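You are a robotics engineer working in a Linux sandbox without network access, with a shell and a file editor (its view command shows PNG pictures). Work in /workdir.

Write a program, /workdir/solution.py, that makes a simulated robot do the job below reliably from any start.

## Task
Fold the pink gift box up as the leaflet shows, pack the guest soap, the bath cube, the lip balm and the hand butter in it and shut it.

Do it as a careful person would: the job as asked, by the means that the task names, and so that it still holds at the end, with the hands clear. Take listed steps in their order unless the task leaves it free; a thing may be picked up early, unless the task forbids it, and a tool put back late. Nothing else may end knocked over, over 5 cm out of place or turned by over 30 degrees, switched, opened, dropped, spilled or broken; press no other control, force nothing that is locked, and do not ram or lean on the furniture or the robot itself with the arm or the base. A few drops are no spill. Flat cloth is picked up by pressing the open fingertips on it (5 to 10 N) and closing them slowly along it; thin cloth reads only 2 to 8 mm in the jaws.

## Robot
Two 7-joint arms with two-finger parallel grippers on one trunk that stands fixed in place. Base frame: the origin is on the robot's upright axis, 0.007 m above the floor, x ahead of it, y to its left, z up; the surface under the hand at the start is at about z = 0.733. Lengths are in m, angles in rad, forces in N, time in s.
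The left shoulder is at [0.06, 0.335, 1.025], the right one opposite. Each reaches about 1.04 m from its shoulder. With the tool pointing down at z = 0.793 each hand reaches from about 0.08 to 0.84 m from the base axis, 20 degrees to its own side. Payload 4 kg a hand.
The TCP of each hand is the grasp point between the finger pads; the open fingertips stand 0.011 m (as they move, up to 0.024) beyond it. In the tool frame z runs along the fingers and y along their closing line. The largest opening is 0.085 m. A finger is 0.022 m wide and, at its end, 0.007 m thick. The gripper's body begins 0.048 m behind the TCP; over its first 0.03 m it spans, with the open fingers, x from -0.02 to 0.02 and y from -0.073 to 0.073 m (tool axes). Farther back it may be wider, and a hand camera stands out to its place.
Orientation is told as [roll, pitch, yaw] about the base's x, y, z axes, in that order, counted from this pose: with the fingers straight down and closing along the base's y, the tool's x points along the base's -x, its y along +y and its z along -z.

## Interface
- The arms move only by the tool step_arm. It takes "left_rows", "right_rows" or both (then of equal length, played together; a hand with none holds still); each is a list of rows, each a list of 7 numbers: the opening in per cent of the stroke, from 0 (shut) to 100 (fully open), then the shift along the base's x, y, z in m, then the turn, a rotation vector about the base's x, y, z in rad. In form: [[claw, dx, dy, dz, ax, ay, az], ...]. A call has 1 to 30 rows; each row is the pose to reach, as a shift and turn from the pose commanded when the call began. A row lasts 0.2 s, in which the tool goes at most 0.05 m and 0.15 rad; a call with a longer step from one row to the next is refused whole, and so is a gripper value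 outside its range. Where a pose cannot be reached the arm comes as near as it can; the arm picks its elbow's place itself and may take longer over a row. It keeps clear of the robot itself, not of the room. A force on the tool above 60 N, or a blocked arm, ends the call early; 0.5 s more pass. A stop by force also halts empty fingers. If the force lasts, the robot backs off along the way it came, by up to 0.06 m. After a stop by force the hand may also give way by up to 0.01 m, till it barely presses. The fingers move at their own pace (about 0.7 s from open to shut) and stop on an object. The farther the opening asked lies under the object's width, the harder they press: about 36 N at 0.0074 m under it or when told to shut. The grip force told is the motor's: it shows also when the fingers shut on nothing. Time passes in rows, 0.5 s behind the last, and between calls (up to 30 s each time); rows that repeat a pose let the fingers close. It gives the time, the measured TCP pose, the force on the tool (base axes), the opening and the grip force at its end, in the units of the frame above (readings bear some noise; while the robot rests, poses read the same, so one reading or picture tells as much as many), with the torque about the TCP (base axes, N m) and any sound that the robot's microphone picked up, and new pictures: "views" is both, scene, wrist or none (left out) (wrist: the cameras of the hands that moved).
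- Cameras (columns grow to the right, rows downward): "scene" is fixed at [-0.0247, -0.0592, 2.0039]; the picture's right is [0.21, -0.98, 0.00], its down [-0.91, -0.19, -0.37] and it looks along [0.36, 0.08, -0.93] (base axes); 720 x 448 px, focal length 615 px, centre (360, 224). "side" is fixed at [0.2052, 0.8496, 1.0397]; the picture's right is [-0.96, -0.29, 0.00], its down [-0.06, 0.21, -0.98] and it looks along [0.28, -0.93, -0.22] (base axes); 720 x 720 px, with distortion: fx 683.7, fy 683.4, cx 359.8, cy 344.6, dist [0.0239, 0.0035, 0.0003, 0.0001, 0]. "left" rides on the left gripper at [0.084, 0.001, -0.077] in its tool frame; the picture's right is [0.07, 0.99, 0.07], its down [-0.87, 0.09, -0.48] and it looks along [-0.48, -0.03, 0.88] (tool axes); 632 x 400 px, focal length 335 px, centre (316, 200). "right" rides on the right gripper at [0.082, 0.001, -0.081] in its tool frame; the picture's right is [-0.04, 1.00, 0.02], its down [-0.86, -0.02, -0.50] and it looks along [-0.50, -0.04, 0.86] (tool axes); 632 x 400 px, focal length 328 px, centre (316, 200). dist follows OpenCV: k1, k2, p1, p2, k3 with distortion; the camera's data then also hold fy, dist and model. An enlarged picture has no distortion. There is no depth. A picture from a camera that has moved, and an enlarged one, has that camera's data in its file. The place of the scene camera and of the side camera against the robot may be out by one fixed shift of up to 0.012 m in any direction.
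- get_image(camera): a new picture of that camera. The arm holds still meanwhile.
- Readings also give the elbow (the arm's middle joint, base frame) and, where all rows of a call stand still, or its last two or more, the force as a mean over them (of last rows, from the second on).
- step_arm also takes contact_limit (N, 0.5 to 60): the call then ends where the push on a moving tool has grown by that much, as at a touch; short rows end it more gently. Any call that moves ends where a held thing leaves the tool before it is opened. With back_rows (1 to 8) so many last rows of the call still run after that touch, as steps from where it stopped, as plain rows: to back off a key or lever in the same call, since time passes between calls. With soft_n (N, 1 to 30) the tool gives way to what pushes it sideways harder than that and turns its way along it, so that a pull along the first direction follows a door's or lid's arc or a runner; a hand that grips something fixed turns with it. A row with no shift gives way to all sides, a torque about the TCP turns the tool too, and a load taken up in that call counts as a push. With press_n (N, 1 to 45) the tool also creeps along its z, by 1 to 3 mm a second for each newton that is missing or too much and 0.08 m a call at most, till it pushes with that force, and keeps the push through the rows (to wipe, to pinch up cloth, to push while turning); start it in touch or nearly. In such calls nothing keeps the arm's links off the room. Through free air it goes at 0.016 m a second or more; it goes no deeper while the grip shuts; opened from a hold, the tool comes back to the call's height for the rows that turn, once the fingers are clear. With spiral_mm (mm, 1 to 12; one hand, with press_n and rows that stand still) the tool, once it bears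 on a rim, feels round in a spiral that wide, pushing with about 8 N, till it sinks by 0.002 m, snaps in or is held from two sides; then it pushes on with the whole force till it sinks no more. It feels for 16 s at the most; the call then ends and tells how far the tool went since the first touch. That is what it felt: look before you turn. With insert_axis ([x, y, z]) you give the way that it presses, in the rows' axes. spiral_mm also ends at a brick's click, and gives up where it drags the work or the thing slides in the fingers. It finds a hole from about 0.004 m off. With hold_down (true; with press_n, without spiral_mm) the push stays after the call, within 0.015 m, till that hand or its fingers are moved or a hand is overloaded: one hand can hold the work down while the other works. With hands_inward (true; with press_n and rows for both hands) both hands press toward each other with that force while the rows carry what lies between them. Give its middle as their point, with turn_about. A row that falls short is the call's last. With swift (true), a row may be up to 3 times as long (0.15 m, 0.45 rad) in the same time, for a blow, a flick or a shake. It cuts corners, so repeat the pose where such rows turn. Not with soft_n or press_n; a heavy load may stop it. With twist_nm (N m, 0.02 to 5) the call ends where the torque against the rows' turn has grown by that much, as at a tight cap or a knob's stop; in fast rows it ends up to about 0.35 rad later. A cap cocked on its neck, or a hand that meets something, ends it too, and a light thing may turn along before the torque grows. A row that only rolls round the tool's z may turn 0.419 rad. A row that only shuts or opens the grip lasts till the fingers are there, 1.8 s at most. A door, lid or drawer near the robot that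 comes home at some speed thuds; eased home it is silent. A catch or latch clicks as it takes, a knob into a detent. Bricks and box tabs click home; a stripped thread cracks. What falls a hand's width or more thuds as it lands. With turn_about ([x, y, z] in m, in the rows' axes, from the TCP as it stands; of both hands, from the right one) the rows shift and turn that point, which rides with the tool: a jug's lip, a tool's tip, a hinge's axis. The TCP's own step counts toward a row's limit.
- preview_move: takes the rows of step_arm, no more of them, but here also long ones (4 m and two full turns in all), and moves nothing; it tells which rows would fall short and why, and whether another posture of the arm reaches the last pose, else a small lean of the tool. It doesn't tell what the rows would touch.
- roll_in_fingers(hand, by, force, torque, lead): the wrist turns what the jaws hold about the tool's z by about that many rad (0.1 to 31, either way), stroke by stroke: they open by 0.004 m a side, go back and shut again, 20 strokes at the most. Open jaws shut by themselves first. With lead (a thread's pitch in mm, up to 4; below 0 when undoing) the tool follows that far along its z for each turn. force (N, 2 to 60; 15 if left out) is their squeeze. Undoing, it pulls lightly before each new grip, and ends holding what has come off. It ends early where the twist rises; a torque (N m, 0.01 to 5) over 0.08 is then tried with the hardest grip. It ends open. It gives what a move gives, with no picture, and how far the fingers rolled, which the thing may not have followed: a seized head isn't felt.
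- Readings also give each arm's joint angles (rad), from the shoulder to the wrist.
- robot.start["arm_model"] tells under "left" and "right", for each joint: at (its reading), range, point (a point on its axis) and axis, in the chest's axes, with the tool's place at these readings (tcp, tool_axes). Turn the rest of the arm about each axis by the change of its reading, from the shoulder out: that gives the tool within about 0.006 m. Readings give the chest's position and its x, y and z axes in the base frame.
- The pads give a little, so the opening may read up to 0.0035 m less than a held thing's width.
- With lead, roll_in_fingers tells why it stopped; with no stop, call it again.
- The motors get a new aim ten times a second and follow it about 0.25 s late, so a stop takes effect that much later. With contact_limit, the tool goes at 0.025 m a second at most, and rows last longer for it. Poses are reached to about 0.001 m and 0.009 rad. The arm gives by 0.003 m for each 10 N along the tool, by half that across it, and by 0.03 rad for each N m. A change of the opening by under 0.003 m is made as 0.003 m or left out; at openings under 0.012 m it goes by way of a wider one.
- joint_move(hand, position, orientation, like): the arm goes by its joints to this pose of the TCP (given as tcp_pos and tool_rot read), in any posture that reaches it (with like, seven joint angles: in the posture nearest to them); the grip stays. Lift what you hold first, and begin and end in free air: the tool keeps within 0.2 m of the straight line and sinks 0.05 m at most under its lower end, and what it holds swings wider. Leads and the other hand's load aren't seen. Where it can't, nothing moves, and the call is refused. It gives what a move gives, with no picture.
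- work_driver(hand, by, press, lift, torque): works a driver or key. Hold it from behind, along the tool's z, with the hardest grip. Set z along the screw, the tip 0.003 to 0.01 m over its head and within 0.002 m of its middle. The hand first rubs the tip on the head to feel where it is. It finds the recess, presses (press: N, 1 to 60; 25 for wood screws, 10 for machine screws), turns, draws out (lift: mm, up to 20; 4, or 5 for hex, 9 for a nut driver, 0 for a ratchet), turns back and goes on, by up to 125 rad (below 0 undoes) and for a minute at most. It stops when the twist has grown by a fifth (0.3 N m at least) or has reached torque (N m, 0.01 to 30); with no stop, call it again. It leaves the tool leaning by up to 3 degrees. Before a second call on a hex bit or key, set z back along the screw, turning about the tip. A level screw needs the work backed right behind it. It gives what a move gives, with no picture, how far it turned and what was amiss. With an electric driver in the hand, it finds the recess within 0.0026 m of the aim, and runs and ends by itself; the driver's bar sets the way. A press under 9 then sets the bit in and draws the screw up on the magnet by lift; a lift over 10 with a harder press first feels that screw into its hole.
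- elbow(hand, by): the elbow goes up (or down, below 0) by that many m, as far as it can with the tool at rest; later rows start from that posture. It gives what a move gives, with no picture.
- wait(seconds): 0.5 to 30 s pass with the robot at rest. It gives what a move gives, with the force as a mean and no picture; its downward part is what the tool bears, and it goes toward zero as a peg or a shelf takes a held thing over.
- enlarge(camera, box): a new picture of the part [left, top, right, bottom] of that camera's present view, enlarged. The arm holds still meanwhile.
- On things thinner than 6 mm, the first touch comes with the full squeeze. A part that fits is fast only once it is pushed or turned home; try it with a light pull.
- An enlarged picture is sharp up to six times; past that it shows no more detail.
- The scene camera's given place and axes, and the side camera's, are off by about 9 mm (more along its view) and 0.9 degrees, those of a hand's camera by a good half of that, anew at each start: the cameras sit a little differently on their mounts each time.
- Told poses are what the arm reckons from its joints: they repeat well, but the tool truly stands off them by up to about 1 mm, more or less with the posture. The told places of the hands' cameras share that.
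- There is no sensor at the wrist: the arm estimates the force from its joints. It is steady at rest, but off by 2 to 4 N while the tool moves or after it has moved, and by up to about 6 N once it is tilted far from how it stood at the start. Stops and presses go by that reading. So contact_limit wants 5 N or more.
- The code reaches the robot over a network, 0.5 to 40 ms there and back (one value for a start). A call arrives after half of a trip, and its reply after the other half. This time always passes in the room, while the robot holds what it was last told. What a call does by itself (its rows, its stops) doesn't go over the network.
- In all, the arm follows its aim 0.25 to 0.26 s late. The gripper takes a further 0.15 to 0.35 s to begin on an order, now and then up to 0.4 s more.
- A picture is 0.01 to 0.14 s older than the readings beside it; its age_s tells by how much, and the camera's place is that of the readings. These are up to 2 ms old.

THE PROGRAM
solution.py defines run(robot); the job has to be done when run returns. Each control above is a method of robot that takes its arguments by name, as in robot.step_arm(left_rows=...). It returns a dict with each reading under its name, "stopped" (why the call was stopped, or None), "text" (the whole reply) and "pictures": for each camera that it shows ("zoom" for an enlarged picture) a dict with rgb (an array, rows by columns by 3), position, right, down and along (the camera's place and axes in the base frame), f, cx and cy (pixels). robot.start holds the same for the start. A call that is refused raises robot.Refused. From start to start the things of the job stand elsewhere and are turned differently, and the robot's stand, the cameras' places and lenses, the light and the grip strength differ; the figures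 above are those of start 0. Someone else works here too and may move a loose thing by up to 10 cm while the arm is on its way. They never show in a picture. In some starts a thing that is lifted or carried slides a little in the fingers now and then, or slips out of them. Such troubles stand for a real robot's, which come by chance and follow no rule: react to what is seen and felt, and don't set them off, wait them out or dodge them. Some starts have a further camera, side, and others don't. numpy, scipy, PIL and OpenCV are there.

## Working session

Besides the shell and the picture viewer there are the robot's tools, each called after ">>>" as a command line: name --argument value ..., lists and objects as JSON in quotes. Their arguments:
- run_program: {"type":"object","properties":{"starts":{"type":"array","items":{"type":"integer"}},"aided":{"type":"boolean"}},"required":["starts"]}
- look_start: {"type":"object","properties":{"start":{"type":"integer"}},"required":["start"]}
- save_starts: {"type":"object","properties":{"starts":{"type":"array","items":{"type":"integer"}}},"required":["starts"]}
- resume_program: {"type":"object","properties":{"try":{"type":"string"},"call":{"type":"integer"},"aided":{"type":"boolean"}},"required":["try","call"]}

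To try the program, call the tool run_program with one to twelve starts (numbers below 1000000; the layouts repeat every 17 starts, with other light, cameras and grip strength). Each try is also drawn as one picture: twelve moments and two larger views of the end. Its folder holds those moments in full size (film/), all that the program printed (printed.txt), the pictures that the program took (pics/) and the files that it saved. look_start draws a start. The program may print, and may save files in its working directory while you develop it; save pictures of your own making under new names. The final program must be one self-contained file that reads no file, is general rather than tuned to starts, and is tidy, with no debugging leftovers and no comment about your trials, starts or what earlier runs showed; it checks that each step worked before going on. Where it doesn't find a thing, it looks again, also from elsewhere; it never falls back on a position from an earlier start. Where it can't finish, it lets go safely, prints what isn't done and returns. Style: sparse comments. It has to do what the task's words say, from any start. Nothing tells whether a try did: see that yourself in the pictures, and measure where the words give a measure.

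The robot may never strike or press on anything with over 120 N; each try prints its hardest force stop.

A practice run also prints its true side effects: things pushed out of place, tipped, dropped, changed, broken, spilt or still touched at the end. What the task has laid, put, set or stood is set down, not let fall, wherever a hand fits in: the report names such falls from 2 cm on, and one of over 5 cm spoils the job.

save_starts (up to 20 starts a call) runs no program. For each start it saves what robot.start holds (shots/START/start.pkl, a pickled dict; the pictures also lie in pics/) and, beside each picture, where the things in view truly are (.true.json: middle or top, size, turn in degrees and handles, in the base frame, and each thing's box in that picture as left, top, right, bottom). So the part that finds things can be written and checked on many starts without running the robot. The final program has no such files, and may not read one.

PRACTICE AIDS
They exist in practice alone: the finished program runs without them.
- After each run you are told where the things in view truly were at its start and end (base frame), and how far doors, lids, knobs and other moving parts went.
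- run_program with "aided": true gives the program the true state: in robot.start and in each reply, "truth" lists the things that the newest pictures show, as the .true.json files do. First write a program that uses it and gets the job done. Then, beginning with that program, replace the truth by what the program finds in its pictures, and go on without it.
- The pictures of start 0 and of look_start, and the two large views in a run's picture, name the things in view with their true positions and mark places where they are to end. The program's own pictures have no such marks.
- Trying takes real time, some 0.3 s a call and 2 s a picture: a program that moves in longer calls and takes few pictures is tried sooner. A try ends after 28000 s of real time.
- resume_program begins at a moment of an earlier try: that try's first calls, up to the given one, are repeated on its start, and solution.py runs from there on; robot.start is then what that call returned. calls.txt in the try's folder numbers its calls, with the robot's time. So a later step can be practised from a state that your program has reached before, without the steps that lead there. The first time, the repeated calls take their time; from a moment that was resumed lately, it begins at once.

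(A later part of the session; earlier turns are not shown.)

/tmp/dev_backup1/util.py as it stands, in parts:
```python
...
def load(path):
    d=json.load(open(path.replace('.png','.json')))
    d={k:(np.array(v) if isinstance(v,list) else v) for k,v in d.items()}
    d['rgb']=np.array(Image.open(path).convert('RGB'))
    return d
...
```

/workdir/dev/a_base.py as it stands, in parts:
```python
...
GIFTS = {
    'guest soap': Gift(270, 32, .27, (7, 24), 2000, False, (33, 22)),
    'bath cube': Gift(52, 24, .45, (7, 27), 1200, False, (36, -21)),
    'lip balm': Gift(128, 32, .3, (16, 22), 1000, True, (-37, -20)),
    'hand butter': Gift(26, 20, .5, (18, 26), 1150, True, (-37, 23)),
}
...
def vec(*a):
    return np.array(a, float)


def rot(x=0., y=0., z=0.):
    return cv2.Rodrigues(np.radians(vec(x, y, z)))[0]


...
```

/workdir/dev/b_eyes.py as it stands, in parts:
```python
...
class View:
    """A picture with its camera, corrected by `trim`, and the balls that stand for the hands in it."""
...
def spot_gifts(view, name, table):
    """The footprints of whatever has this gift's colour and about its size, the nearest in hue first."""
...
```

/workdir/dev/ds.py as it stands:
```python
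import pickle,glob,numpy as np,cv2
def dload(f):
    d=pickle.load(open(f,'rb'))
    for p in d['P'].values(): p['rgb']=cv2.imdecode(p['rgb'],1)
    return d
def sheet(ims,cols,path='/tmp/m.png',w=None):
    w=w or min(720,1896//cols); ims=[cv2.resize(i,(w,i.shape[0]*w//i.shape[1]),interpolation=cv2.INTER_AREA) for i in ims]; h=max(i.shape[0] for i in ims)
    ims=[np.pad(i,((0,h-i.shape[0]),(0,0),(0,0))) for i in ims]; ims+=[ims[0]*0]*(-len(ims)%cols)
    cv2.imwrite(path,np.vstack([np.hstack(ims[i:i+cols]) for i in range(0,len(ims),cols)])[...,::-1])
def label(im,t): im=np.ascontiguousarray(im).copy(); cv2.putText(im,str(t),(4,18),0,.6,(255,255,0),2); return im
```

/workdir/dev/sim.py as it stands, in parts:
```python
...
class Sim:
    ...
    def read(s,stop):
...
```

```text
truly, at the end (base frame, m): pink gift box middle [0.412, 0.135, 0.74], turned -137.0 degrees; guest soap middle [0.45, -0.234, 0.752], turned -4.0 degrees; pink gift box inside top [0.415, 0.132, 0.742], turned -137.0 degrees; bath cube middle [0.337, -0.277, 0.754], turned -104.0 degrees; lip balm middle [0.351, -0.215, 0.752], turned -98.0 degrees; hand butter middle [0.437, -0.292, 0.754], turned -98.0 degrees; pink gift box left front ear middle [0.437, 0.27, 0.74], turned to 0.0 degrees (shut 90.0, open 0.0); pink gift box right back ear middle [0.386, -0.001, 0.74], turned to 0.0 degrees (shut 90.0, open 0.0); pink gift box right lid wing middle [0.451, -0.055, 0.74], turned to 0.0 degrees (shut 90.0, open 0.0); pink gift box right wall top middle [0.3, 0.031, 0.74], turned to 0.0 degrees (shut 90.0, open 0.0); pink gift box right inner wall middle [0.277, 0.009, 0.74], turned to 0.0 degrees (shut 90.0, open 0.0); pink gift box right outer wall middle [0.324, 0.053, 0.74], turned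 to -0.0 degrees (shut 90.0, open 0.0); pink gift box left wall top middle [0.523, 0.239, 0.74], turned to -0.0 degrees (shut 90.0, open 0.0); pink gift box left outer wall middle [0.5, 0.217, 0.74], turned to 0.0 degrees (shut 90.0, open 0.0); pink gift box left inner wall middle [0.547, 0.26, 0.74], turned to -0.0 degrees (shut 90.0, open 0.0); pink gift box front wall middle [0.355, 0.195, 0.74], turned to 0.0 degrees (shut 90.0, open 0.0)
truly, parts that move: pink gift box back wall turns from 90 (shut) to 0 (open) degrees: -0 at the start, -0 to -0 on the way, -0 at the end; pink gift box lid turns from 90 (shut) to 0 (open) degrees: -0 at the start, -0 to -0 on the way, -0 at the end; pink gift box left back ear turns from 90 (shut) to 0 (open) degrees: 0 at the start, 0 to 0 on the way, 0 at the end; pink gift box right back ear turns from 90 (shut) to 0 (open) degrees: 0 at the start, 0 to 0 on the way, 0 at the end; pink gift box left outer wall turns from 90 (shut) to 0 (open) degrees: -0 at the start, -0 to -0 on the way, 0 at the end; pink gift box right outer wall turns from 90 (shut) to 0 (open) degrees: -0 at the start, -0 to -0 on the way, -0 at the end; pink gift box front wall turns from 90 (shut) to 0 (open) degrees: 0 at the start, 0 to 0 on the way, 0 at the end; pink gift box left lid wing turns from 90 (shut) to 0 (open) degrees: 0 at the start, 0 to 0 on the way, 0 at the end
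Not done: folding the box, packing the guest soap, packing the bath cube, packing the lip balm, packing the hand butter, shutting the box (the table was not felt where the cameras show it).

start 306: the program ran to its end; ended at 653 s after 492 calls; force stops 1, the hardest at 60 N; side effects: none; picture: runs/049_start306/film.png
truly, at the start (base frame, m): pink gift box middle [0.401, 0.168, 0.735], turned -143.0 degrees; guest soap middle [0.443, -0.129, 0.747], turned 4.0 degrees; pink gift box inside top [0.404, 0.165, 0.736], turned -143.0 degrees; bath cube middle [0.348, -0.189, 0.749], turned -96.0 degrees; lip balm middle [0.353, -0.122, 0.747], turned -90.0 degrees; hand butter middle [0.437, -0.191, 0.748], turned -90.0 degrees; gift tray middle [0.395, -0.156, 0.739], turned -90.0 degrees; pink gift box left outer wall middle [0.497, 0.241, 0.735], turned to -0.0 degrees (shut 90.0, open 0.0); pink gift box left back ear middle [0.539, 0.171, 0.735], turned to 0.0 degrees (shut 90.0, open 0.0); pink gift box left wall top middle [0.522, 0.261, 0.735], turned to 0.0 degrees (shut 90.0, open 0.0); pink gift box left inner wall middle [0.548, 0.28, 0.735], turned to 0.0 degrees (shut 90.0, open 0.0); pink gift box back wall middle [0.452, 0.102, 0.735], turned to -0.0 degrees (shut 90.0, open 0.0); pink gift box left front ear middle [0.44, 0.3, 0.735], turned to -0.0 degrees (shut 90.0, open 0.0); pink gift box left lid wing middle [0.582, 0.098, 0.735], turned to 0.0 degrees (shut 90.0, open 0.0); pink gift box front wall middle [0.351, 0.233, 0.735], turned to 0.0 degrees (shut 90.0, open 0.0); leaflet middle [0.766, 0.119, 0.866], turned -100.0 degrees
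truly, at the end (base frame, m): pink gift box middle [0.4, 0.187, 0.735], turned -93.0 degrees; guest soap middle [0.42, 0.152, 0.746], turned 86.0 degrees; pink gift box inside top [0.404, 0.186, 0.736], turned -93.0 degrees; bath cube middle [0.377, 0.152, 0.748], turned -4.0 degrees; lip balm middle [0.376, 0.022, 0.75], turned -10.0 degrees; hand butter middle [0.437, -0.191, 0.748], turned -90.0 degrees; pink gift box left lid wing middle [0.46, 0.285, 0.846], turned to 0.1 degrees (shut 90.0, open 0.0); pink gift box right lid wing middle [0.45, 0.083, 0.846], turned to 0.1 degrees (shut 90.0, open 0.0); pink gift box left wall top middle [0.404, 0.274, 0.793], turned to 88.9 degrees (shut 90.0, open 0.0); pink gift box right wall top middle [0.396, 0.099, 0.793], turned to 89.9 degrees (shut 90.0, open 0.0); pink gift box left outer wall middle [0.405, 0.278, 0.764], turned to 89.5 degrees (shut 90.0, open 0.0); pink gift box right outer wall middle [0.396, 0.096, 0.764], turned to 89.5 degrees (shut 90.0, open 0.0); pink gift box left inner wall middle [0.404, 0.27, 0.764], turned to 90.4 degrees (shut 90.0, open 0.0); pink gift box left front ear middle [0.374, 0.276, 0.762], turned to 89.5 degrees (shut 90.0, open 0.0); pink gift box right inner wall middle [0.396, 0.103, 0.764], turned to 89.4 degrees (shut 90.0, open 0.0); pink gift box right front ear middle [0.366, 0.101, 0.762], turned to 89.5 degrees (shut 90.0, open 0.0)
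truly, parts that move: pink gift box left outer wall turns from 90 (shut) to 0 (open) degrees: -0 at the start, -0.1 to 90.4 on the way, 89.5 at the end; pink gift box left back ear turns from 90 (shut) to 0 (open) degrees: 0 at the start, -41.4 to 153.9 on the way, 89.5 at the end; pink gift box left wall top turns from 90 (shut) to 0 (open) degrees: 0 at the start, 0 to 98.2 on the way, 88.9 at the end; pink gift box left inner wall turns from 90 (shut) to 0 (open) degrees: 0 at the start, 0 to 110.2 on the way, 90.4 at the end; pink gift box back wall turns from 90 (shut) to 0 (open) degrees: -0 at the start, -0 to 152.2 on the way, 89.4 at the end; pink gift box left front ear turns from 90 (shut) to 0 (open) degrees: -0 at the start, -29.4 to 160.2 on the way, 89.5 at the end; pink gift box left lid wing turns from 90 (shut) to 0 (open) degrees: 0 at the start, 0 to 0.1 on the way, 0.1 at the end; pink gift box front wall turns from 90 (shut) to 0 (open) degrees: 0 at the start, 0 to 147.3 on the way, 90.1 at the end
Not done: packing the lip balm, packing the hand butter, shutting the box (the lip balm did not get into the box).

start 307: the program ran to its end; ended at 694 s after 473 calls; force stops 0; side effects: none; picture: runs/049_start307/film.png
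truly, at the start (base frame, m): pink gift box middle [0.464, 0.179, 0.736], turned -106.0 degrees; guest soap middle [0.473, -0.147, 0.749], turned -16.0 degrees; pink gift box inside top [0.467, 0.178, 0.738], turned -106.0 degrees; bath cube middle [0.357, -0.168, 0.75], turned -116.0 degrees; lip balm middle [0.384, -0.109, 0.748], turned -110.0 degrees; hand butter middle [0.447, -0.203, 0.75], turned -110.0 degrees; gift tray middle [0.416, -0.155, 0.741], turned -110.0 degrees; pink gift box right outer wall middle [0.431, 0.063, 0.736], turned to -0.0 degrees (shut 90.0, open 0.0); pink gift box front wall middle [0.384, 0.201, 0.736], turned to 0.0 degrees (shut 90.0, open 0.0); pink gift box right front ear middle [0.355, 0.094, 0.736], turned to -0.0 degrees (shut 90.0, open 0.0); pink gift box back wall middle [0.544, 0.156, 0.736], turned to -0.0 degrees (shut 90.0, open 0.0); pink gift box right wall top middle [0.422, 0.032, 0.736], turned to 0.0 degrees (shut 90.0, open 0.0); pink gift box right back ear middle [0.512, 0.049, 0.736], turned to 0.0 degrees (shut 90.0, open 0.0); pink gift box right inner wall middle [0.413, 0.002, 0.736], turned to 0.0 degrees (shut 90.0, open 0.0); pink gift box left outer wall middle [0.496, 0.294, 0.736], turned to -0.0 degrees (shut 90.0, open 0.0); pink gift box left front ear middle [0.416, 0.308, 0.736], turned to -0.0 degrees (shut 90.0, open 0.0)
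truly, at the end (base frame, m): pink gift box middle [0.446, 0.111, 0.736], turned -89.0 degrees; guest soap middle [0.469, 0.078, 0.748], turned 90.0 degrees; pink gift box inside top [0.45, 0.111, 0.738], turned -89.0 degrees; bath cube middle [0.425, 0.074, 0.75], turned 0.0 degrees; lip balm middle [0.426, 0.147, 0.747], turned -30.0 degrees; hand butter middle [0.47, 0.148, 0.749], turned -32.0 degrees; pink gift box left wall top middle [0.445, 0.198, 0.794], turned to 87.7 degrees (shut 90.0, open 0.0); pink gift box right wall top middle [0.448, 0.023, 0.794], turned to 87.6 degrees (shut 90.0, open 0.0); pink gift box left outer wall middle [0.445, 0.202, 0.766], turned to 89.5 degrees (shut 90.0, open 0.0); pink gift box right outer wall middle [0.448, 0.019, 0.766], turned to 89.5 degrees (shut 90.0, open 0.0); pink gift box left front ear middle [0.414, 0.198, 0.764], turned to 89.5 degrees (shut 90.0, open 0.0); pink gift box left inner wall middle [0.445, 0.194, 0.766], turned to 91.5 degrees (shut 90.0, open 0.0); pink gift box left lid wing middle [0.446, 0.188, 0.771], turned to 94.4 degrees (shut 90.0, open 0.0); pink gift box right inner wall middle [0.448, 0.027, 0.766], turned to 91.7 degrees (shut 90.0, open 0.0); pink gift box right front ear middle [0.417, 0.022, 0.764], turned to 89.5 degrees (shut 90.0, open 0.0); pink gift box left back ear middle [0.474, 0.199, 0.763], turned to 89.5 degrees (shut 90.0, open 0.0)
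truly, parts that move: pink gift box right outer wall turns from 90 (shut) to 0 (open) degrees: -0 at the start, -0 to 90.4 on the way, 89.5 at the end; pink gift box front wall turns from 90 (shut) to 0 (open) degrees: 0 at the start, 0 to 145.9 on the way, 89.3 at the end; pink gift box right front ear turns from 90 (shut) to 0 (open) degrees: -0 at the start, -26.5 to 157.4 on the way, 89.5 at the end; pink gift box back wall turns from 90 (shut) to 0 (open) degrees: -0 at the start, -0 to 149 on the way, 91.1 at the end; pink gift box right wall top turns from 90 (shut) to 0 (open) degrees: 0 at the start, 0 to 97.6 on the way, 87.6 at the end; pink gift box right back ear turns from 90 (shut) to 0 (open) degrees: 0 at the start, -28.2 to 155.2 on the way, 89.5 at the end; pink gift box right inner wall turns from 90 (shut) to 0 (open) degrees: 0 at the start, 0 to 110.3 on the way, 91.7 at the end; pink gift box left outer wall turns from 90 (shut) to 0 (open) degrees: -0 at the start, -0.1 to 90.4 on the way, 89.5 at the end
The box is folded, packed and shut.

start 308: the program ran to its end; ended at 762 s after 521 calls; force stops 0; side effects: none; picture: runs/049_start308/film.png
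truly, at the start (base frame, m): pink gift box middle [0.387, 0.213, 0.742], turned -94.0 degrees; guest soap middle [0.431, -0.135, 0.756], turned 8.0 degrees; pink gift box inside top [0.391, 0.213, 0.744], turned -94.0 degrees; bath cube middle [0.343, -0.202, 0.756], turned 123.0 degrees; lip balm middle [0.336, -0.135, 0.754], turned -86.0 degrees; hand butter middle [0.441, -0.213, 0.755], turned -3.0 degrees; gift tray middle [0.383, -0.168, 0.747], turned -86.0 degrees; pink gift box back wall middle [0.47, 0.207, 0.742], turned to -0.0 degrees (shut 90.0, open 0.0); pink gift box right back ear middle [0.461, 0.097, 0.742], turned to 0.0 degrees (shut 90.0, open 0.0); pink gift box right outer wall middle [0.379, 0.094, 0.742], turned to -0.0 degrees (shut 90.0, open 0.0); pink gift box right wall top middle [0.376, 0.061, 0.742], turned to 0.0 degrees (shut 90.0, open 0.0); pink gift box lid middle [0.551, 0.202, 0.742], turned to -0.0 degrees (shut 90.0, open 0.0); pink gift box front wall middle [0.305, 0.219, 0.742], turned to 0.0 degrees (shut 90.0, open 0.0); pink gift box right lid wing middle [0.545, 0.101, 0.742], turned to 0.0 degrees (shut 90.0, open 0.0); pink gift box right front ear middle [0.298, 0.108, 0.742], turned to -0.0 degrees (shut 90.0, open 0.0); pink gift box right inner wall middle [0.374, 0.03, 0.742], turned to 0.0 degrees (shut 90.0, open 0.0)
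truly, at the end (base frame, m): pink gift box middle [0.447, 0.11, 0.742], turned -89.0 degrees; guest soap middle [0.47, 0.077, 0.755], turned 90.0 degrees; pink gift box inside top [0.451, 0.11, 0.744], turned -89.0 degrees; bath cube middle [0.425, 0.074, 0.755], turned -180.0 degrees; lip balm middle [0.427, 0.146, 0.753], turned 2.0 degrees; hand butter middle [0.47, 0.147, 0.754], turned 84.0 degrees; pink gift box left wall top middle [0.445, 0.198, 0.8], turned to 93.0 degrees (shut 90.0, open 0.0); pink gift box right wall top middle [0.448, 0.022, 0.8], turned to 91.4 degrees (shut 90.0, open 0.0); pink gift box left outer wall middle [0.445, 0.201, 0.772], turned to 89.5 degrees (shut 90.0, open 0.0); pink gift box right outer wall middle [0.448, 0.019, 0.772], turned to 89.5 degrees (shut 90.0, open 0.0); pink gift box left front ear middle [0.414, 0.197, 0.77], turned to 89.5 degrees (shut 90.0, open 0.0); pink gift box left inner wall middle [0.445, 0.194, 0.772], turned to 86.3 degrees (shut 90.0, open 0.0); pink gift box left lid wing middle [0.446, 0.188, 0.777], turned to 95.5 degrees (shut 90.0, open 0.0); pink gift box right front ear middle [0.417, 0.022, 0.77], turned to 89.5 degrees (shut 90.0, open 0.0); pink gift box right inner wall middle [0.448, 0.026, 0.772], turned to 87.9 degrees (shut 90.0, open 0.0); pink gift box right lid wing middle [0.449, 0.033, 0.777], turned to 95.9 degrees (shut 90.0, open 0.0)
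truly, parts that move: pink gift box back wall turns from 90 (shut) to 0 (open) degrees: -0 at the start, -0 to 151.8 on the way, 91.1 at the end; pink gift box right back ear turns from 90 (shut) to 0 (open) degrees: 0 at the start, -41.3 to 157 on the way, 89.5 at the end; pink gift box right outer wall turns from 90 (shut) to 0 (open) degrees: -0 at the start, -0 to 90.4 on the way, 89.5 at the end; pink gift box right wall top turns from 90 (shut) to 0 (open) degrees: 0 at the start, 0 to 98.2 on the way, 91.4 at the end; pink gift box lid turns from 90 (shut) to 0 (open) degrees: -0 at the start, -1.6 to 91.3 on the way, 91.3 at the end; pink gift box front wall turns from 90 (shut) to 0 (open) degrees: 0 at the start, 0 to 146.8 on the way, 89.3 at the end; pink gift box right lid wing turns from 90 (shut) to 0 (open) degrees: 0 at the start, -16.4 to 164.9 on the way, 95.9 at the end; pink gift box right front ear turns from 90 (shut) to 0 (open) degrees: -0 at the start, -27.9 to 159.5 on the way, 89.5 at the end
The box is folded, packed and shut.

start 309: the program ran to its end; ended at 702 s after 475 calls; force stops 0; side effects: none; picture: runs/049_start309/film.png
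truly, at the start (base frame, m): pink gift box middle [0.373, 0.164, 0.744], turned -39.0 degrees; guest soap middle [0.397, -0.187, 0.757], turned -8.0 degrees; pink gift box inside top [0.376, 0.167, 0.746], turned -39.0 degrees; bath cube middle [0.281, -0.23, 0.758], turned -108.0 degrees; lip balm middle [0.302, -0.161, 0.756], turned -102.0 degrees; hand butter middle [0.378, -0.253, 0.758], turned -102.0 degrees; pink gift box right back ear middle [0.511, 0.158, 0.744], turned to 0.0 degrees (shut 90.0, open 0.0); pink gift box right lid wing middle [0.555, 0.229, 0.744], turned to 0.0 degrees (shut 90.0, open 0.0); pink gift box back wall middle [0.426, 0.229, 0.744], turned to -0.0 degrees (shut 90.0, open 0.0); pink gift box lid middle [0.477, 0.292, 0.744], turned to -0.0 degrees (shut 90.0, open 0.0); pink gift box right outer wall middle [0.467, 0.088, 0.744], turned to -0.0 degrees (shut 90.0, open 0.0); pink gift box right wall top middle [0.492, 0.068, 0.744], turned to 0.0 degrees (shut 90.0, open 0.0); pink gift box right inner wall middle [0.517, 0.048, 0.744], turned to 0.0 degrees (shut 90.0, open 0.0); pink gift box tuck flap middle [0.526, 0.352, 0.744], turned to -0.0 degrees (shut 90.0, open 0.0); pink gift box right front ear middle [0.408, 0.031, 0.744], turned to -0.0 degrees (shut 90.0, open 0.0); leaflet middle [0.749, 0.03, 0.876], turned -98.0 degrees
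truly, at the end (base frame, m): pink gift box middle [0.448, 0.11, 0.744], turned -89.0 degrees; guest soap middle [0.47, 0.077, 0.756], turned 89.0 degrees; pink gift box inside top [0.452, 0.11, 0.746], turned -89.0 degrees; bath cube middle [0.426, 0.074, 0.757], turned 0.0 degrees; lip balm middle [0.429, 0.146, 0.755], turned -13.0 degrees; hand butter middle [0.471, 0.144, 0.756], turned -24.0 degrees; pink gift box left wall top middle [0.447, 0.198, 0.802], turned to 93.4 degrees (shut 90.0, open 0.0); pink gift box right wall top middle [0.449, 0.022, 0.802], turned to 92.2 degrees (shut 90.0, open 0.0); pink gift box left outer wall middle [0.447, 0.201, 0.774], turned to 89.5 degrees (shut 90.0, open 0.0); pink gift box right outer wall middle [0.449, 0.019, 0.774], turned to 89.5 degrees (shut 90.0, open 0.0); pink gift box left front ear middle [0.417, 0.197, 0.772], turned to 89.5 degrees (shut 90.0, open 0.0); pink gift box right front ear middle [0.418, 0.022, 0.772], turned to 89.5 degrees (shut 90.0, open 0.0); pink gift box left inner wall middle [0.447, 0.194, 0.774], turned to 85.9 degrees (shut 90.0, open 0.0); pink gift box right inner wall middle [0.449, 0.026, 0.774], turned to 87.1 degrees (shut 90.0, open 0.0); pink gift box left lid wing middle [0.448, 0.187, 0.779], turned to 96.6 degrees (shut 90.0, open 0.0); pink gift box right lid wing middle [0.45, 0.033, 0.779], turned to 95.8 degrees (shut 90.0, open 0.0)
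truly, parts that move: pink gift box right back ear turns from 90 (shut) to 0 (open) degrees: 0 at the start, -42.5 to 156.7 on the way, 89.5 at the end; pink gift box right lid wing turns from 90 (shut) to 0 (open) degrees: 0 at the start, -14 to 165.3 on the way, 95.8 at the end; pink gift box back wall turns from 90 (shut) to 0 (open) degrees: -0 at the start, -0 to 152.1 on the way, 91.1 at the end; pink gift box lid turns from 90 (shut) to 0 (open) degrees: -0 at the start, -1.2 to 91.4 on the way, 91.3 at the end; pink gift box right outer wall turns from 90 (shut) to 0 (open) degrees: -0 at the start, -0 to 90.5 on the way, 89.5 at the end; pink gift box right wall top turns from 90 (shut) to 0 (open) degrees: 0 at the start, 0 to 98 on the way, 92.2 at the end; pink gift box right inner wall turns from 90 (shut) to 0 (open) degrees: 0 at the start, 0 to 109.2 on the way, 87.1 at the end; pink gift box tuck flap turns from 90 (shut) to 0 (open) degrees: -0 at the start, -0 to 123.1 on the way, 88.2 at the end
The box is folded, packed and shut.
```

```bash
cd /workdir/runs; ls 049_start305 049_start305/pics | head -60; cut -c1-220 049_start305/calls.txt | sed -n 1,60p
```

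```text
049_start305:
calls.txt
film
film.png
pics
printed.txt
solution.py

049_start305/pics:
000_left.json
000_left.png
000_right.json
000_right.png
000_scene.json
000_scene.png
000_side.json
000_side.png
005_left.json
005_left.png
006_right.json
006_right.png
007_scene.json
007_scene.png
010_left.json
010_left.png
011_right.json
011_right.png
012_scene.json
012_scene.png
016_left.json
016_left.png
017_right.json
017_right.png
018_scene.json
018_scene.png
032_left.json
032_left.png
033_right.json
033_right.png
037_left.json
037_left.png
038_right.json
038_right.png
039_scene.json
039_scene.png
053_left.json
053_left.png
054_right.json
054_right.png
058_left.json
058_left.png
059_right.json
059_right.png
060_scene.json
060_scene.png
1 3.9 s step_arm
2 7.0 s step_arm
3 8.0 s wait
4 8.1 s get_image
5 8.1 s get_image
6 8.1 s get_image
7 10.8 s step_arm
8 11.9 s wait
9 11.9 s get_image
10 11.9 s get_image
11 11.9 s get_image
12 16.1 s step_arm
13 17.1 s wait
14 17.1 s get_image
15 17.2 s get_image
16 17.2 s get_image
17 18.8 s step_arm
18 21.7 s step_arm
19 25.6 s step_arm
20 28.5 s step_arm
21 29.2 s step_arm
22 31.3 s step_arm
23 33.6 s step_arm
24 34.3 s step_arm
25 36.9 s step_arm
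26 38.0 s wait
27 38.0 s get_image
28 38.0 s get_image
29 41.4 s step_arm
30 42.4 s wait
31 42.4 s get_image
32 42.5 s get_image
33 42.5 s get_image
34 44.8 s step_arm
35 47.5 s step_arm
36 51.4 s step_arm
37 53.6 s step_arm
38 54.4 s step_arm
39 56.5 s step_arm
40 58.9 s step_arm
41 59.6 s step_arm
42 62.4 s step_arm
43 63.4 s wait
44 63.4 s get_image
45 63.4 s get_image
46 66.4 s step_arm
47 67.4 s wait
48 67.5 s get_image
49 67.5 s get_image
50 67.5 s get_image
51 69.1 s step_arm
52 71.9 s step_arm
53 75.8 s step_arm
54 78.1 s step_arm
55 79.0 s step_arm
56 81.1 s step_arm
57 83.4 s step_arm
58 84.1 s step_arm
59 86.9 s step_arm
```

View /workdir/runs/049_start305/film.png

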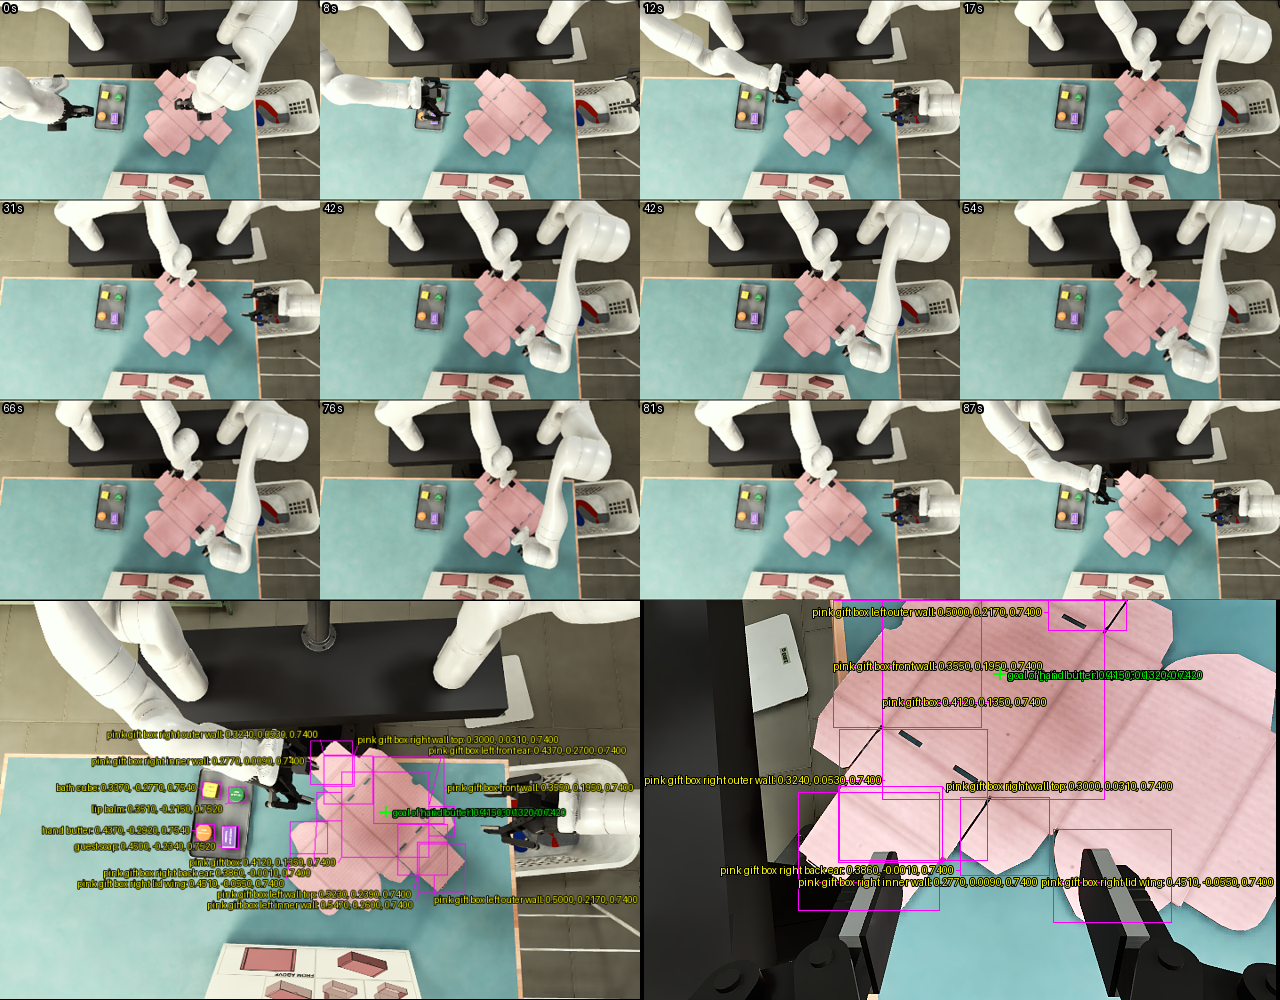

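View /workdir/runs/049_start306/film.png

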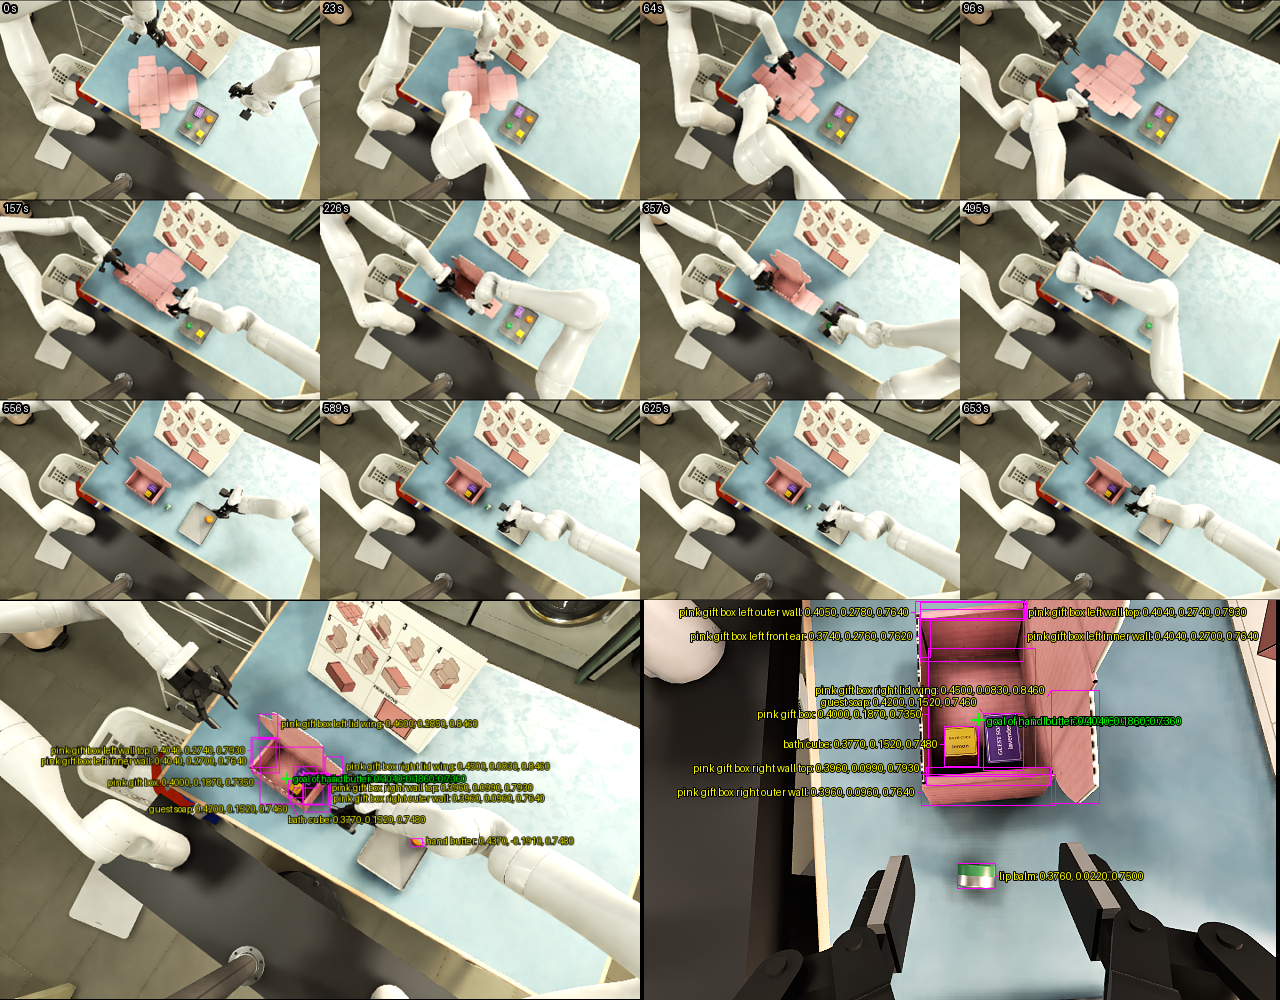

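```bash
cd /workdir/runs; awk '$2>505 && $2<570' 049_start306/calls.txt | tr '\n' ';' | sed 's/ s / /g'; echo; grep -v -E 's (step_arm|wait|get_image)$' 049_start306/calls.txt | head; ls 049_start306/pics | grep png | tr '\n' ' ' | cut -c1-2000; cat /workdir/dev/gv.py
```

```text
335 506.1 step_arm;336 507.2 step_arm;337 508.2 wait;338 508.2 get_image;339 508.2 get_image;340 510.1 step_arm;341 511.1 wait;342 511.1 get_image;343 512.3 step_arm;344 513.3 wait;345 513.3 get_image;346 515.8 step_arm;347 516.8 wait;348 516.8 get_image;349 517.6 step_arm;350 519.1 step_arm;351 520.6 step_arm;352 524.1 step_arm;353 525.8 step_arm;354 526.7 step_arm;355 529.8 step_arm;356 530.8 wait;357 530.8 get_image;358 530.8 get_image;359 533.9 step_arm;360 536.0 step_arm;361 537.0 wait;362 537.0 get_image;363 537.0 get_image;364 537.7 step_arm;365 538.7 wait;366 538.7 get_image;367 538.8 get_image;368 542.0 step_arm;369 543.3 step_arm;370 544.3 wait;371 544.3 get_image;372 544.3 get_image;373 546.4 step_arm;374 547.4 wait;375 547.4 get_image;376 548.4 wait;377 548.4 get_image;378 549.8 step_arm;379 550.8 wait;380 550.8 get_image;381 551.8 wait;382 551.8 get_image;383 554.2 step_arm;384 555.2 wait;385 555.3 get_image;386 556.3 wait;387 556.3 get_image;388 558.8 step_arm;389 559.8 wait;390 559.8 get_image;391 560.8 wait;392 560.8 get_image;393 563.3 step_arm;394 564.0 step_arm;395 566.4 step_arm;396 567.4 wait;397 567.4 get_image;398 567.4 get_image;
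151 236.0 s elbow
000_left.png 000_right.png 000_scene.png 000_side.png 005_left.png 006_right.png 007_scene.png 010_left.png 011_right.png 012_scene.png 016_left.png 017_right.png 018_scene.png 027_left.png 028_right.png 029_scene.png 031_left.png 032_right.png 033_scene.png 036_left.png 041_left.png 046_right.png 051_right.png 056_left.png 057_right.png 072_left.png 073_right.png 089_left.png 090_right.png 094_left.png 095_right.png 109_left.png 110_right.png 118_left.png 119_right.png 133_left.png 134_right.png 159_left.png 160_right.png 163_left.png 164_right.png 169_left.png 170_right.png 190_left.png 191_right.png 195_left.png 196_right.png 199_left.png 200_right.png 206_left.png 207_right.png 225_left.png 226_right.png 235_left.png 236_right.png 242_left.png 243_right.png 249_left.png 250_right.png 254_left.png 255_right.png 258_left.png 259_right.png 264_left.png 265_right.png 272_left.png 273_right.png 298_left.png 299_right.png 303_left.png 304_right.png 329_left.png 330_right.png 333_right.png 336_right.png 339_right.png 351_left.png 352_right.png 356_left.png 357_right.png 360_right.png 363_right.png 376_left.png 377_right.png 381_left.png 382_right.png 385_right.png 388_right.png 391_right.png 401_left.png 402_right.png 406_left.png 407_right.png 410_left.png 411_right.png 415_left.png 416_right.png 419_right.png 421_scene.png 424_right.png 426_scene.png 429_right.png 431_scene.png 434_right.png 436_scene.png 441_left.png 442_right.png 446_left.png 447_right.png 450_left.png 451_right.png 455_left.png 456_right.png 459_right.png 461_scene.png 464_right.png 466_scene.png 469_right.png 471_scene.png 474_right.png 476_scene.png 481_left.png 482_right.png 486_left.png 487_right.png 490_left.png 491_right.png 495_left.png 496_right.png 499_right.png 501_scene.png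 504_right.png 506_scene.png 509_right.png 511_scene.png 514_right.png 516_scene.png 521_left.png 522_right.png 526_left.png 527_right.png 530_left.png 531_right.png 535_left.png 536_right.png 
from ds import *
import sys,re
ims=[]
for a in sys.argv[1:]:
    r,t,fn=a.split(':')
    for f in sorted(glob.glob(f'../runs/{r}/d*.pkl')):
        d=pickle.load(open(f,'rb'))
        if d['r']['t']>float(t) and d['fn']==fn and 'right' in d['P']:
            d=dload(f); ims+=[label(p['rgb'],f'{r[-3:]} {f[-7:-4]} {c} {d["r"]["t"]}') for c,p in d['P'].items()]; break
sheet(ims,4)
```

```bash
cd /workdir/dev; cat ds.py; cat > pv.py <<'E'
from ds import *
import sys
r=sys.argv[1]
sheet([label(cv2.imread(f'../runs/{r}/pics/{n}.png')[...,::-1].copy(),n) for n in sys.argv[2:]],3)
E
python3 pv.py 049_start306 385_right 391_right 402_right 401_left 419_right 424_right
```

```text
import pickle,glob,numpy as np,cv2
def dload(f):
    d=pickle.load(open(f,'rb'))
    for p in d['P'].values(): p['rgb']=cv2.imdecode(p['rgb'],1)
    return d
def sheet(ims,cols,path='/tmp/m.png',w=None):
    w=w or min(720,1896//cols); ims=[cv2.resize(i,(w,i.shape[0]*w//i.shape[1]),interpolation=cv2.INTER_AREA) for i in ims]; h=max(i.shape[0] for i in ims)
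    ims=[np.pad(i,((0,h-i.shape[0]),(0,0),(0,0))) for i in ims]; ims+=[ims[0]*0]*(-len(ims)%cols)
    cv2.imwrite(path,np.vstack([np.hstack(ims[i:i+cols]) for i in range(0,len(ims),cols)])[...,::-1])
def label(im,t): im=np.ascontiguousarray(im).copy(); cv2.putText(im,str(t),(4,18),0,.6,(255,255,0),2); return im
```

View /tmp/m.png

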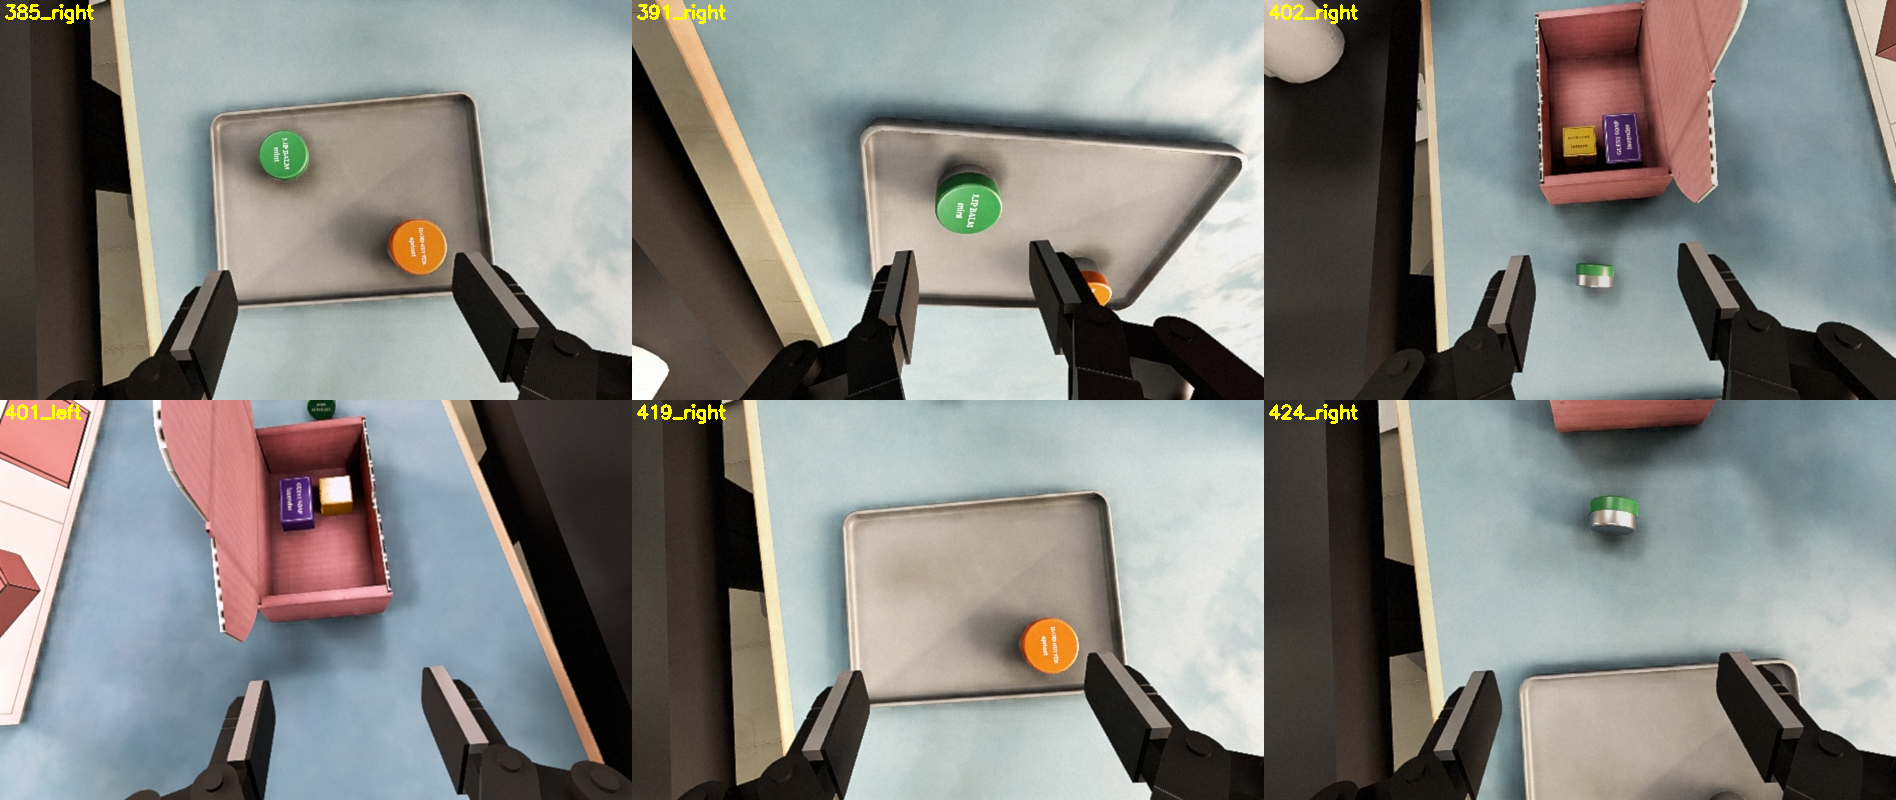

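```bash
cd /workdir/dev; cat g2.py; cat > g3.py <<'E'
from ds import *
import sys,collections
exec(open('a_base.py').read()+open('b_eyes.py').read())
S=collections.defaultdict(list); Z=collections.defaultdict(list); I=collections.defaultdict(list)
for f in sorted(glob.glob('../runs/04[3-7]*/d*.pkl')):
    d=pickle.load(open(f,'rb'))
    if d['fn'] not in('find_gift','packed','<listcomp>') or 'right' not in d['P']: continue
    d=dload(f)
    for c in d['P']:
      v=View(c,d['P'][c],d['trims'][c],np.zeros((1,4)))
      for n in GIFTS:
        for s in spot_gifts(v,n,d['box']['z']):
            near=[m for m in GIFTS if m in d['T'] and np.linalg.norm(vec(*d['T'][m]['centre'][:2])*1000-s.place)<18]
            ins=(abs(((vec(*s.place,0)-vec(d['box']['x'],d['box']['y'],0))@rot(z=d['box']['yaw']))[:2])<(82,52)).all()
            if ins: I[n,(near or ['-'])[0]].append((s.off_hue,cv2.contourArea(s.outline)/GIFTS[n].area))
            elif near==[n] and np.linalg.norm(s.place-v.eye[:2])<50:
                S[n].append((cv2.contourArea(s.outline)/GIFTS[n].area,s.width/s.length,s.off_hue)); Z[n].append(d['T'][n]['size'])
            elif near!=[n]: I['OUT '+n,(near or ['-'])[0]].append((s.off_hue,cv2.contourArea(s.outline)/GIFTS[n].area))
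for n in S: print(n,len(S[n]),np.percentile(S[n],(0,2,50,98,100),axis=0).T.round(2).tolist(),(np.percentile(Z[n],(0,50,100),axis=0)*1000).tolist())
for k in sorted(I): print(k,len(I[k]),np.percentile(I[k],(0,5,50,95,100),axis=0).T.round(1).tolist())
E
python3 g3.py
```

```text
import sys,re
from ds import *
for f in ('a_base.py','b_eyes.py','c_job.py'): exec(open(f).read())
for r in sorted(sum([glob.glob(f'../runs/{a}*') for a in sys.argv[1:]],[])):
    o=[]
    for n,name in re.findall(r'GIFT d(\d+) (\w+ \w+)',open(r+'/log.txt').read())[:5]:
        d=dload(f'{r}/d{int(n):03d}.pkl'); j=Job.__new__(Job); j.box=d['box']
        v=View('right',d['P']['right'],d['trims']['right'],np.zeros((0,4)))
        sp=j.loose(name,v)[0]; g=j.best_grip(name,sp,v,[])
        o.append('%s %.0f w%.0f%s'%(name[-4:],g.aim[5],g.width,' X'*int(g.crosswise)))
    print(r[8:],o)
bath cube 59 [[0.82, 0.82, 0.86, 1.15, 1.15], [0.93, 0.95, 0.99, 1.0, 1.0], [0.03, 0.1, 1.24, 7.33, 8.26]] [[32.0, 32.0, 21.0], [32.0, 32.0, 24.0], [37.0, 37.0, 24.0]]
lip balm 66 [[0.8, 0.81, 0.87, 1.14, 1.17], [0.95, 0.96, 0.98, 1.0, 1.0], [0.06, 0.23, 6.28, 11.72, 11.76]] [[33.0, 33.0, 17.0], [34.0, 34.0, 19.0], [39.0, 39.0, 19.0]]
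guest soap 76 [[0.81, 0.81, 0.91, 1.13, 1.16], [0.64, 0.64, 0.65, 0.68, 0.69], [0.06, 0.33, 2.74, 10.38, 15.86]] [[52.0, 33.0, 18.0], [54.0, 35.0, 19.0], [61.0, 39.0, 22.0]]
hand butter 79 [[0.8, 0.81, 0.99, 1.09, 1.12], [0.9, 0.95, 0.98, 1.0, 1.0], [0.01, 0.37, 3.01, 6.31, 6.65]] [[35.0, 35.0, 20.0], [40.0, 40.0, 22.0], [41.0, 41.0, 23.0]]
('OUT bath cube', '-') 23 [[9.9, 19.0, 21.7, 22.3, 22.3], [0.3, 0.4, 0.5, 1.2, 1.6]]
('OUT bath cube', 'hand butter') 99 [[13.7, 15.8, 21.6, 23.0, 23.7], [0.3, 0.4, 0.5, 0.7, 0.9]]
('OUT hand butter', '-') 102 [[0.1, 0.5, 12.2, 18.9, 19.6], [0.3, 0.3, 0.7, 1.6, 1.8]]
('OUT hand butter', 'bath cube') 43 [[12.0, 13.4, 16.6, 18.7, 19.4], [0.3, 0.3, 0.5, 1.3, 1.3]]
('bath cube', 'bath cube') 261 [[0.1, 2.4, 10.1, 19.2, 22.4], [0.3, 0.4, 0.7, 0.9, 1.1]]
('guest soap', 'guest soap') 446 [[0.1, 0.6, 6.8, 18.0, 27.4], [0.3, 0.5, 0.7, 1.0, 1.1]]
('hand butter', '-') 36 [[1.1, 1.3, 15.3, 19.2, 19.3], [0.3, 0.4, 0.5, 1.5, 1.7]]
('hand butter', 'bath cube') 276 [[0.1, 1.3, 9.3, 17.4, 18.0], [0.3, 0.6, 1.0, 1.4, 1.6]]
('hand butter', 'hand butter') 110 [[1.5, 3.6, 8.3, 13.2, 15.6], [0.4, 0.7, 0.8, 1.0, 1.5]]
('lip balm', 'lip balm') 215 [[0.0, 0.4, 5.7, 18.5, 21.3], [0.3, 0.6, 0.7, 1.0, 1.0]]
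```

```bash
cd /workdir/dev; cat > mv.py <<'E'
import glob,json,numpy as np
for r in sorted(glob.glob('../runs/0[34]*')):
    try: L=[json.loads(l) for l in open(r+'/states.txt')]
    except Exception: continue
    o=[]
    for a,b in zip(L,L[1:]):
        for n in ('pink gift box','gift tray','guest soap','bath cube','lip balm','hand butter'):
            if n in a['T'] and n in b['T']:
                d=np.linalg.norm(np.subtract(a['T'][n]['centre'],b['T'][n]['centre']))*1000
                ok=('put','set_aside','packed') if n[:2] not in('pi','gi') else ()
                if d>25 and b['fn'] not in ok+('push_blank','slide_box','drag_blank','drag','break_back_crease','lift_front_wall'): o.append(f"{b['t']:.0f} {b['fn']} {n[-4:]} {d:.0f}")
    if o and '048' not in r: print(r[8:],o[:5])
E
python3 mv.py | tail -32 | cut -c1-170; cd ../runs; for s in 300 308; do ls 049_start$s/pics | grep -c right.png; done; ls 049_start302/pics | grep -c right.png
```

```text
65
74
61Traceback (most recent call last):
  File "/workdir/dev/mv.py", line 11, in <module>
    if d>25 and b['fn'] not in ok+('push_blank','slide_box','drag_blank','drag','break_back_crease','lift_front_wall'): o.append(f"{b['t']:.0f} {b['fn']} {n[-4:]} {d:.0f}")
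                ~^^^^^^
KeyError: 'fn'
```

```bash
cd /workdir/dev; sed -i "s/b\['fn'\]/b.get('fn')/g" mv.py; python3 mv.py | tail -32 | cut -c1-170; for f in a_base.py b_eyes.py c_job.py; do cmp $f bak/$f; done; cat ed.py
```

```text
037_start14 ['32 None  box 56', '46 None  box 39', '338 None soap 317', '340 None soap 60', '354 None cube 339']
037_start3 ['46 None  box 39', '327 None  box 26', '337 None soap 298', '339 None soap 61', '366 None balm 50']
038_start14 ['339 pack soap 327', '341 pack soap 59', '358 pack cube 350', '360 pack cube 60', '376 pack balm 361']
039_start11 ['356 pack soap 294', '358 pack soap 59', '377 pack cube 371', '378 pack cube 59', '419 pack tter 431']
039_start17 ['350 pack soap 307', '352 pack soap 60', '372 pack cube 369', '374 pack cube 60', '393 pack balm 375']
039_start5 ['375 pack cube 380', '376 pack cube 60', '388 pack balm 30', '390 pack balm 28', '417 pack tter 424']
040_start11 ['334 lift_side soap 29']
043_start7 ['198 pinch_front_wall  box 31', '199 pinch_front_wall  box 35']
044_start102 ['414 pick soap 31']
044_start105 ['498 pick balm 59']
044_start109 ['394 pick soap 30']
046_start109 ['454 pick balm 52', '455 pick balm 28']
046_start203 ['462 pick balm 60']
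047_start201 ['432 pick cube 40']
def edit(f,*pairs):
    s=open(f).read()
    for a,b in pairs:
        assert s.count(a)==1,(s.count(a),a); s=s.replace(a,b)
    open(f,'w').write(s)
```

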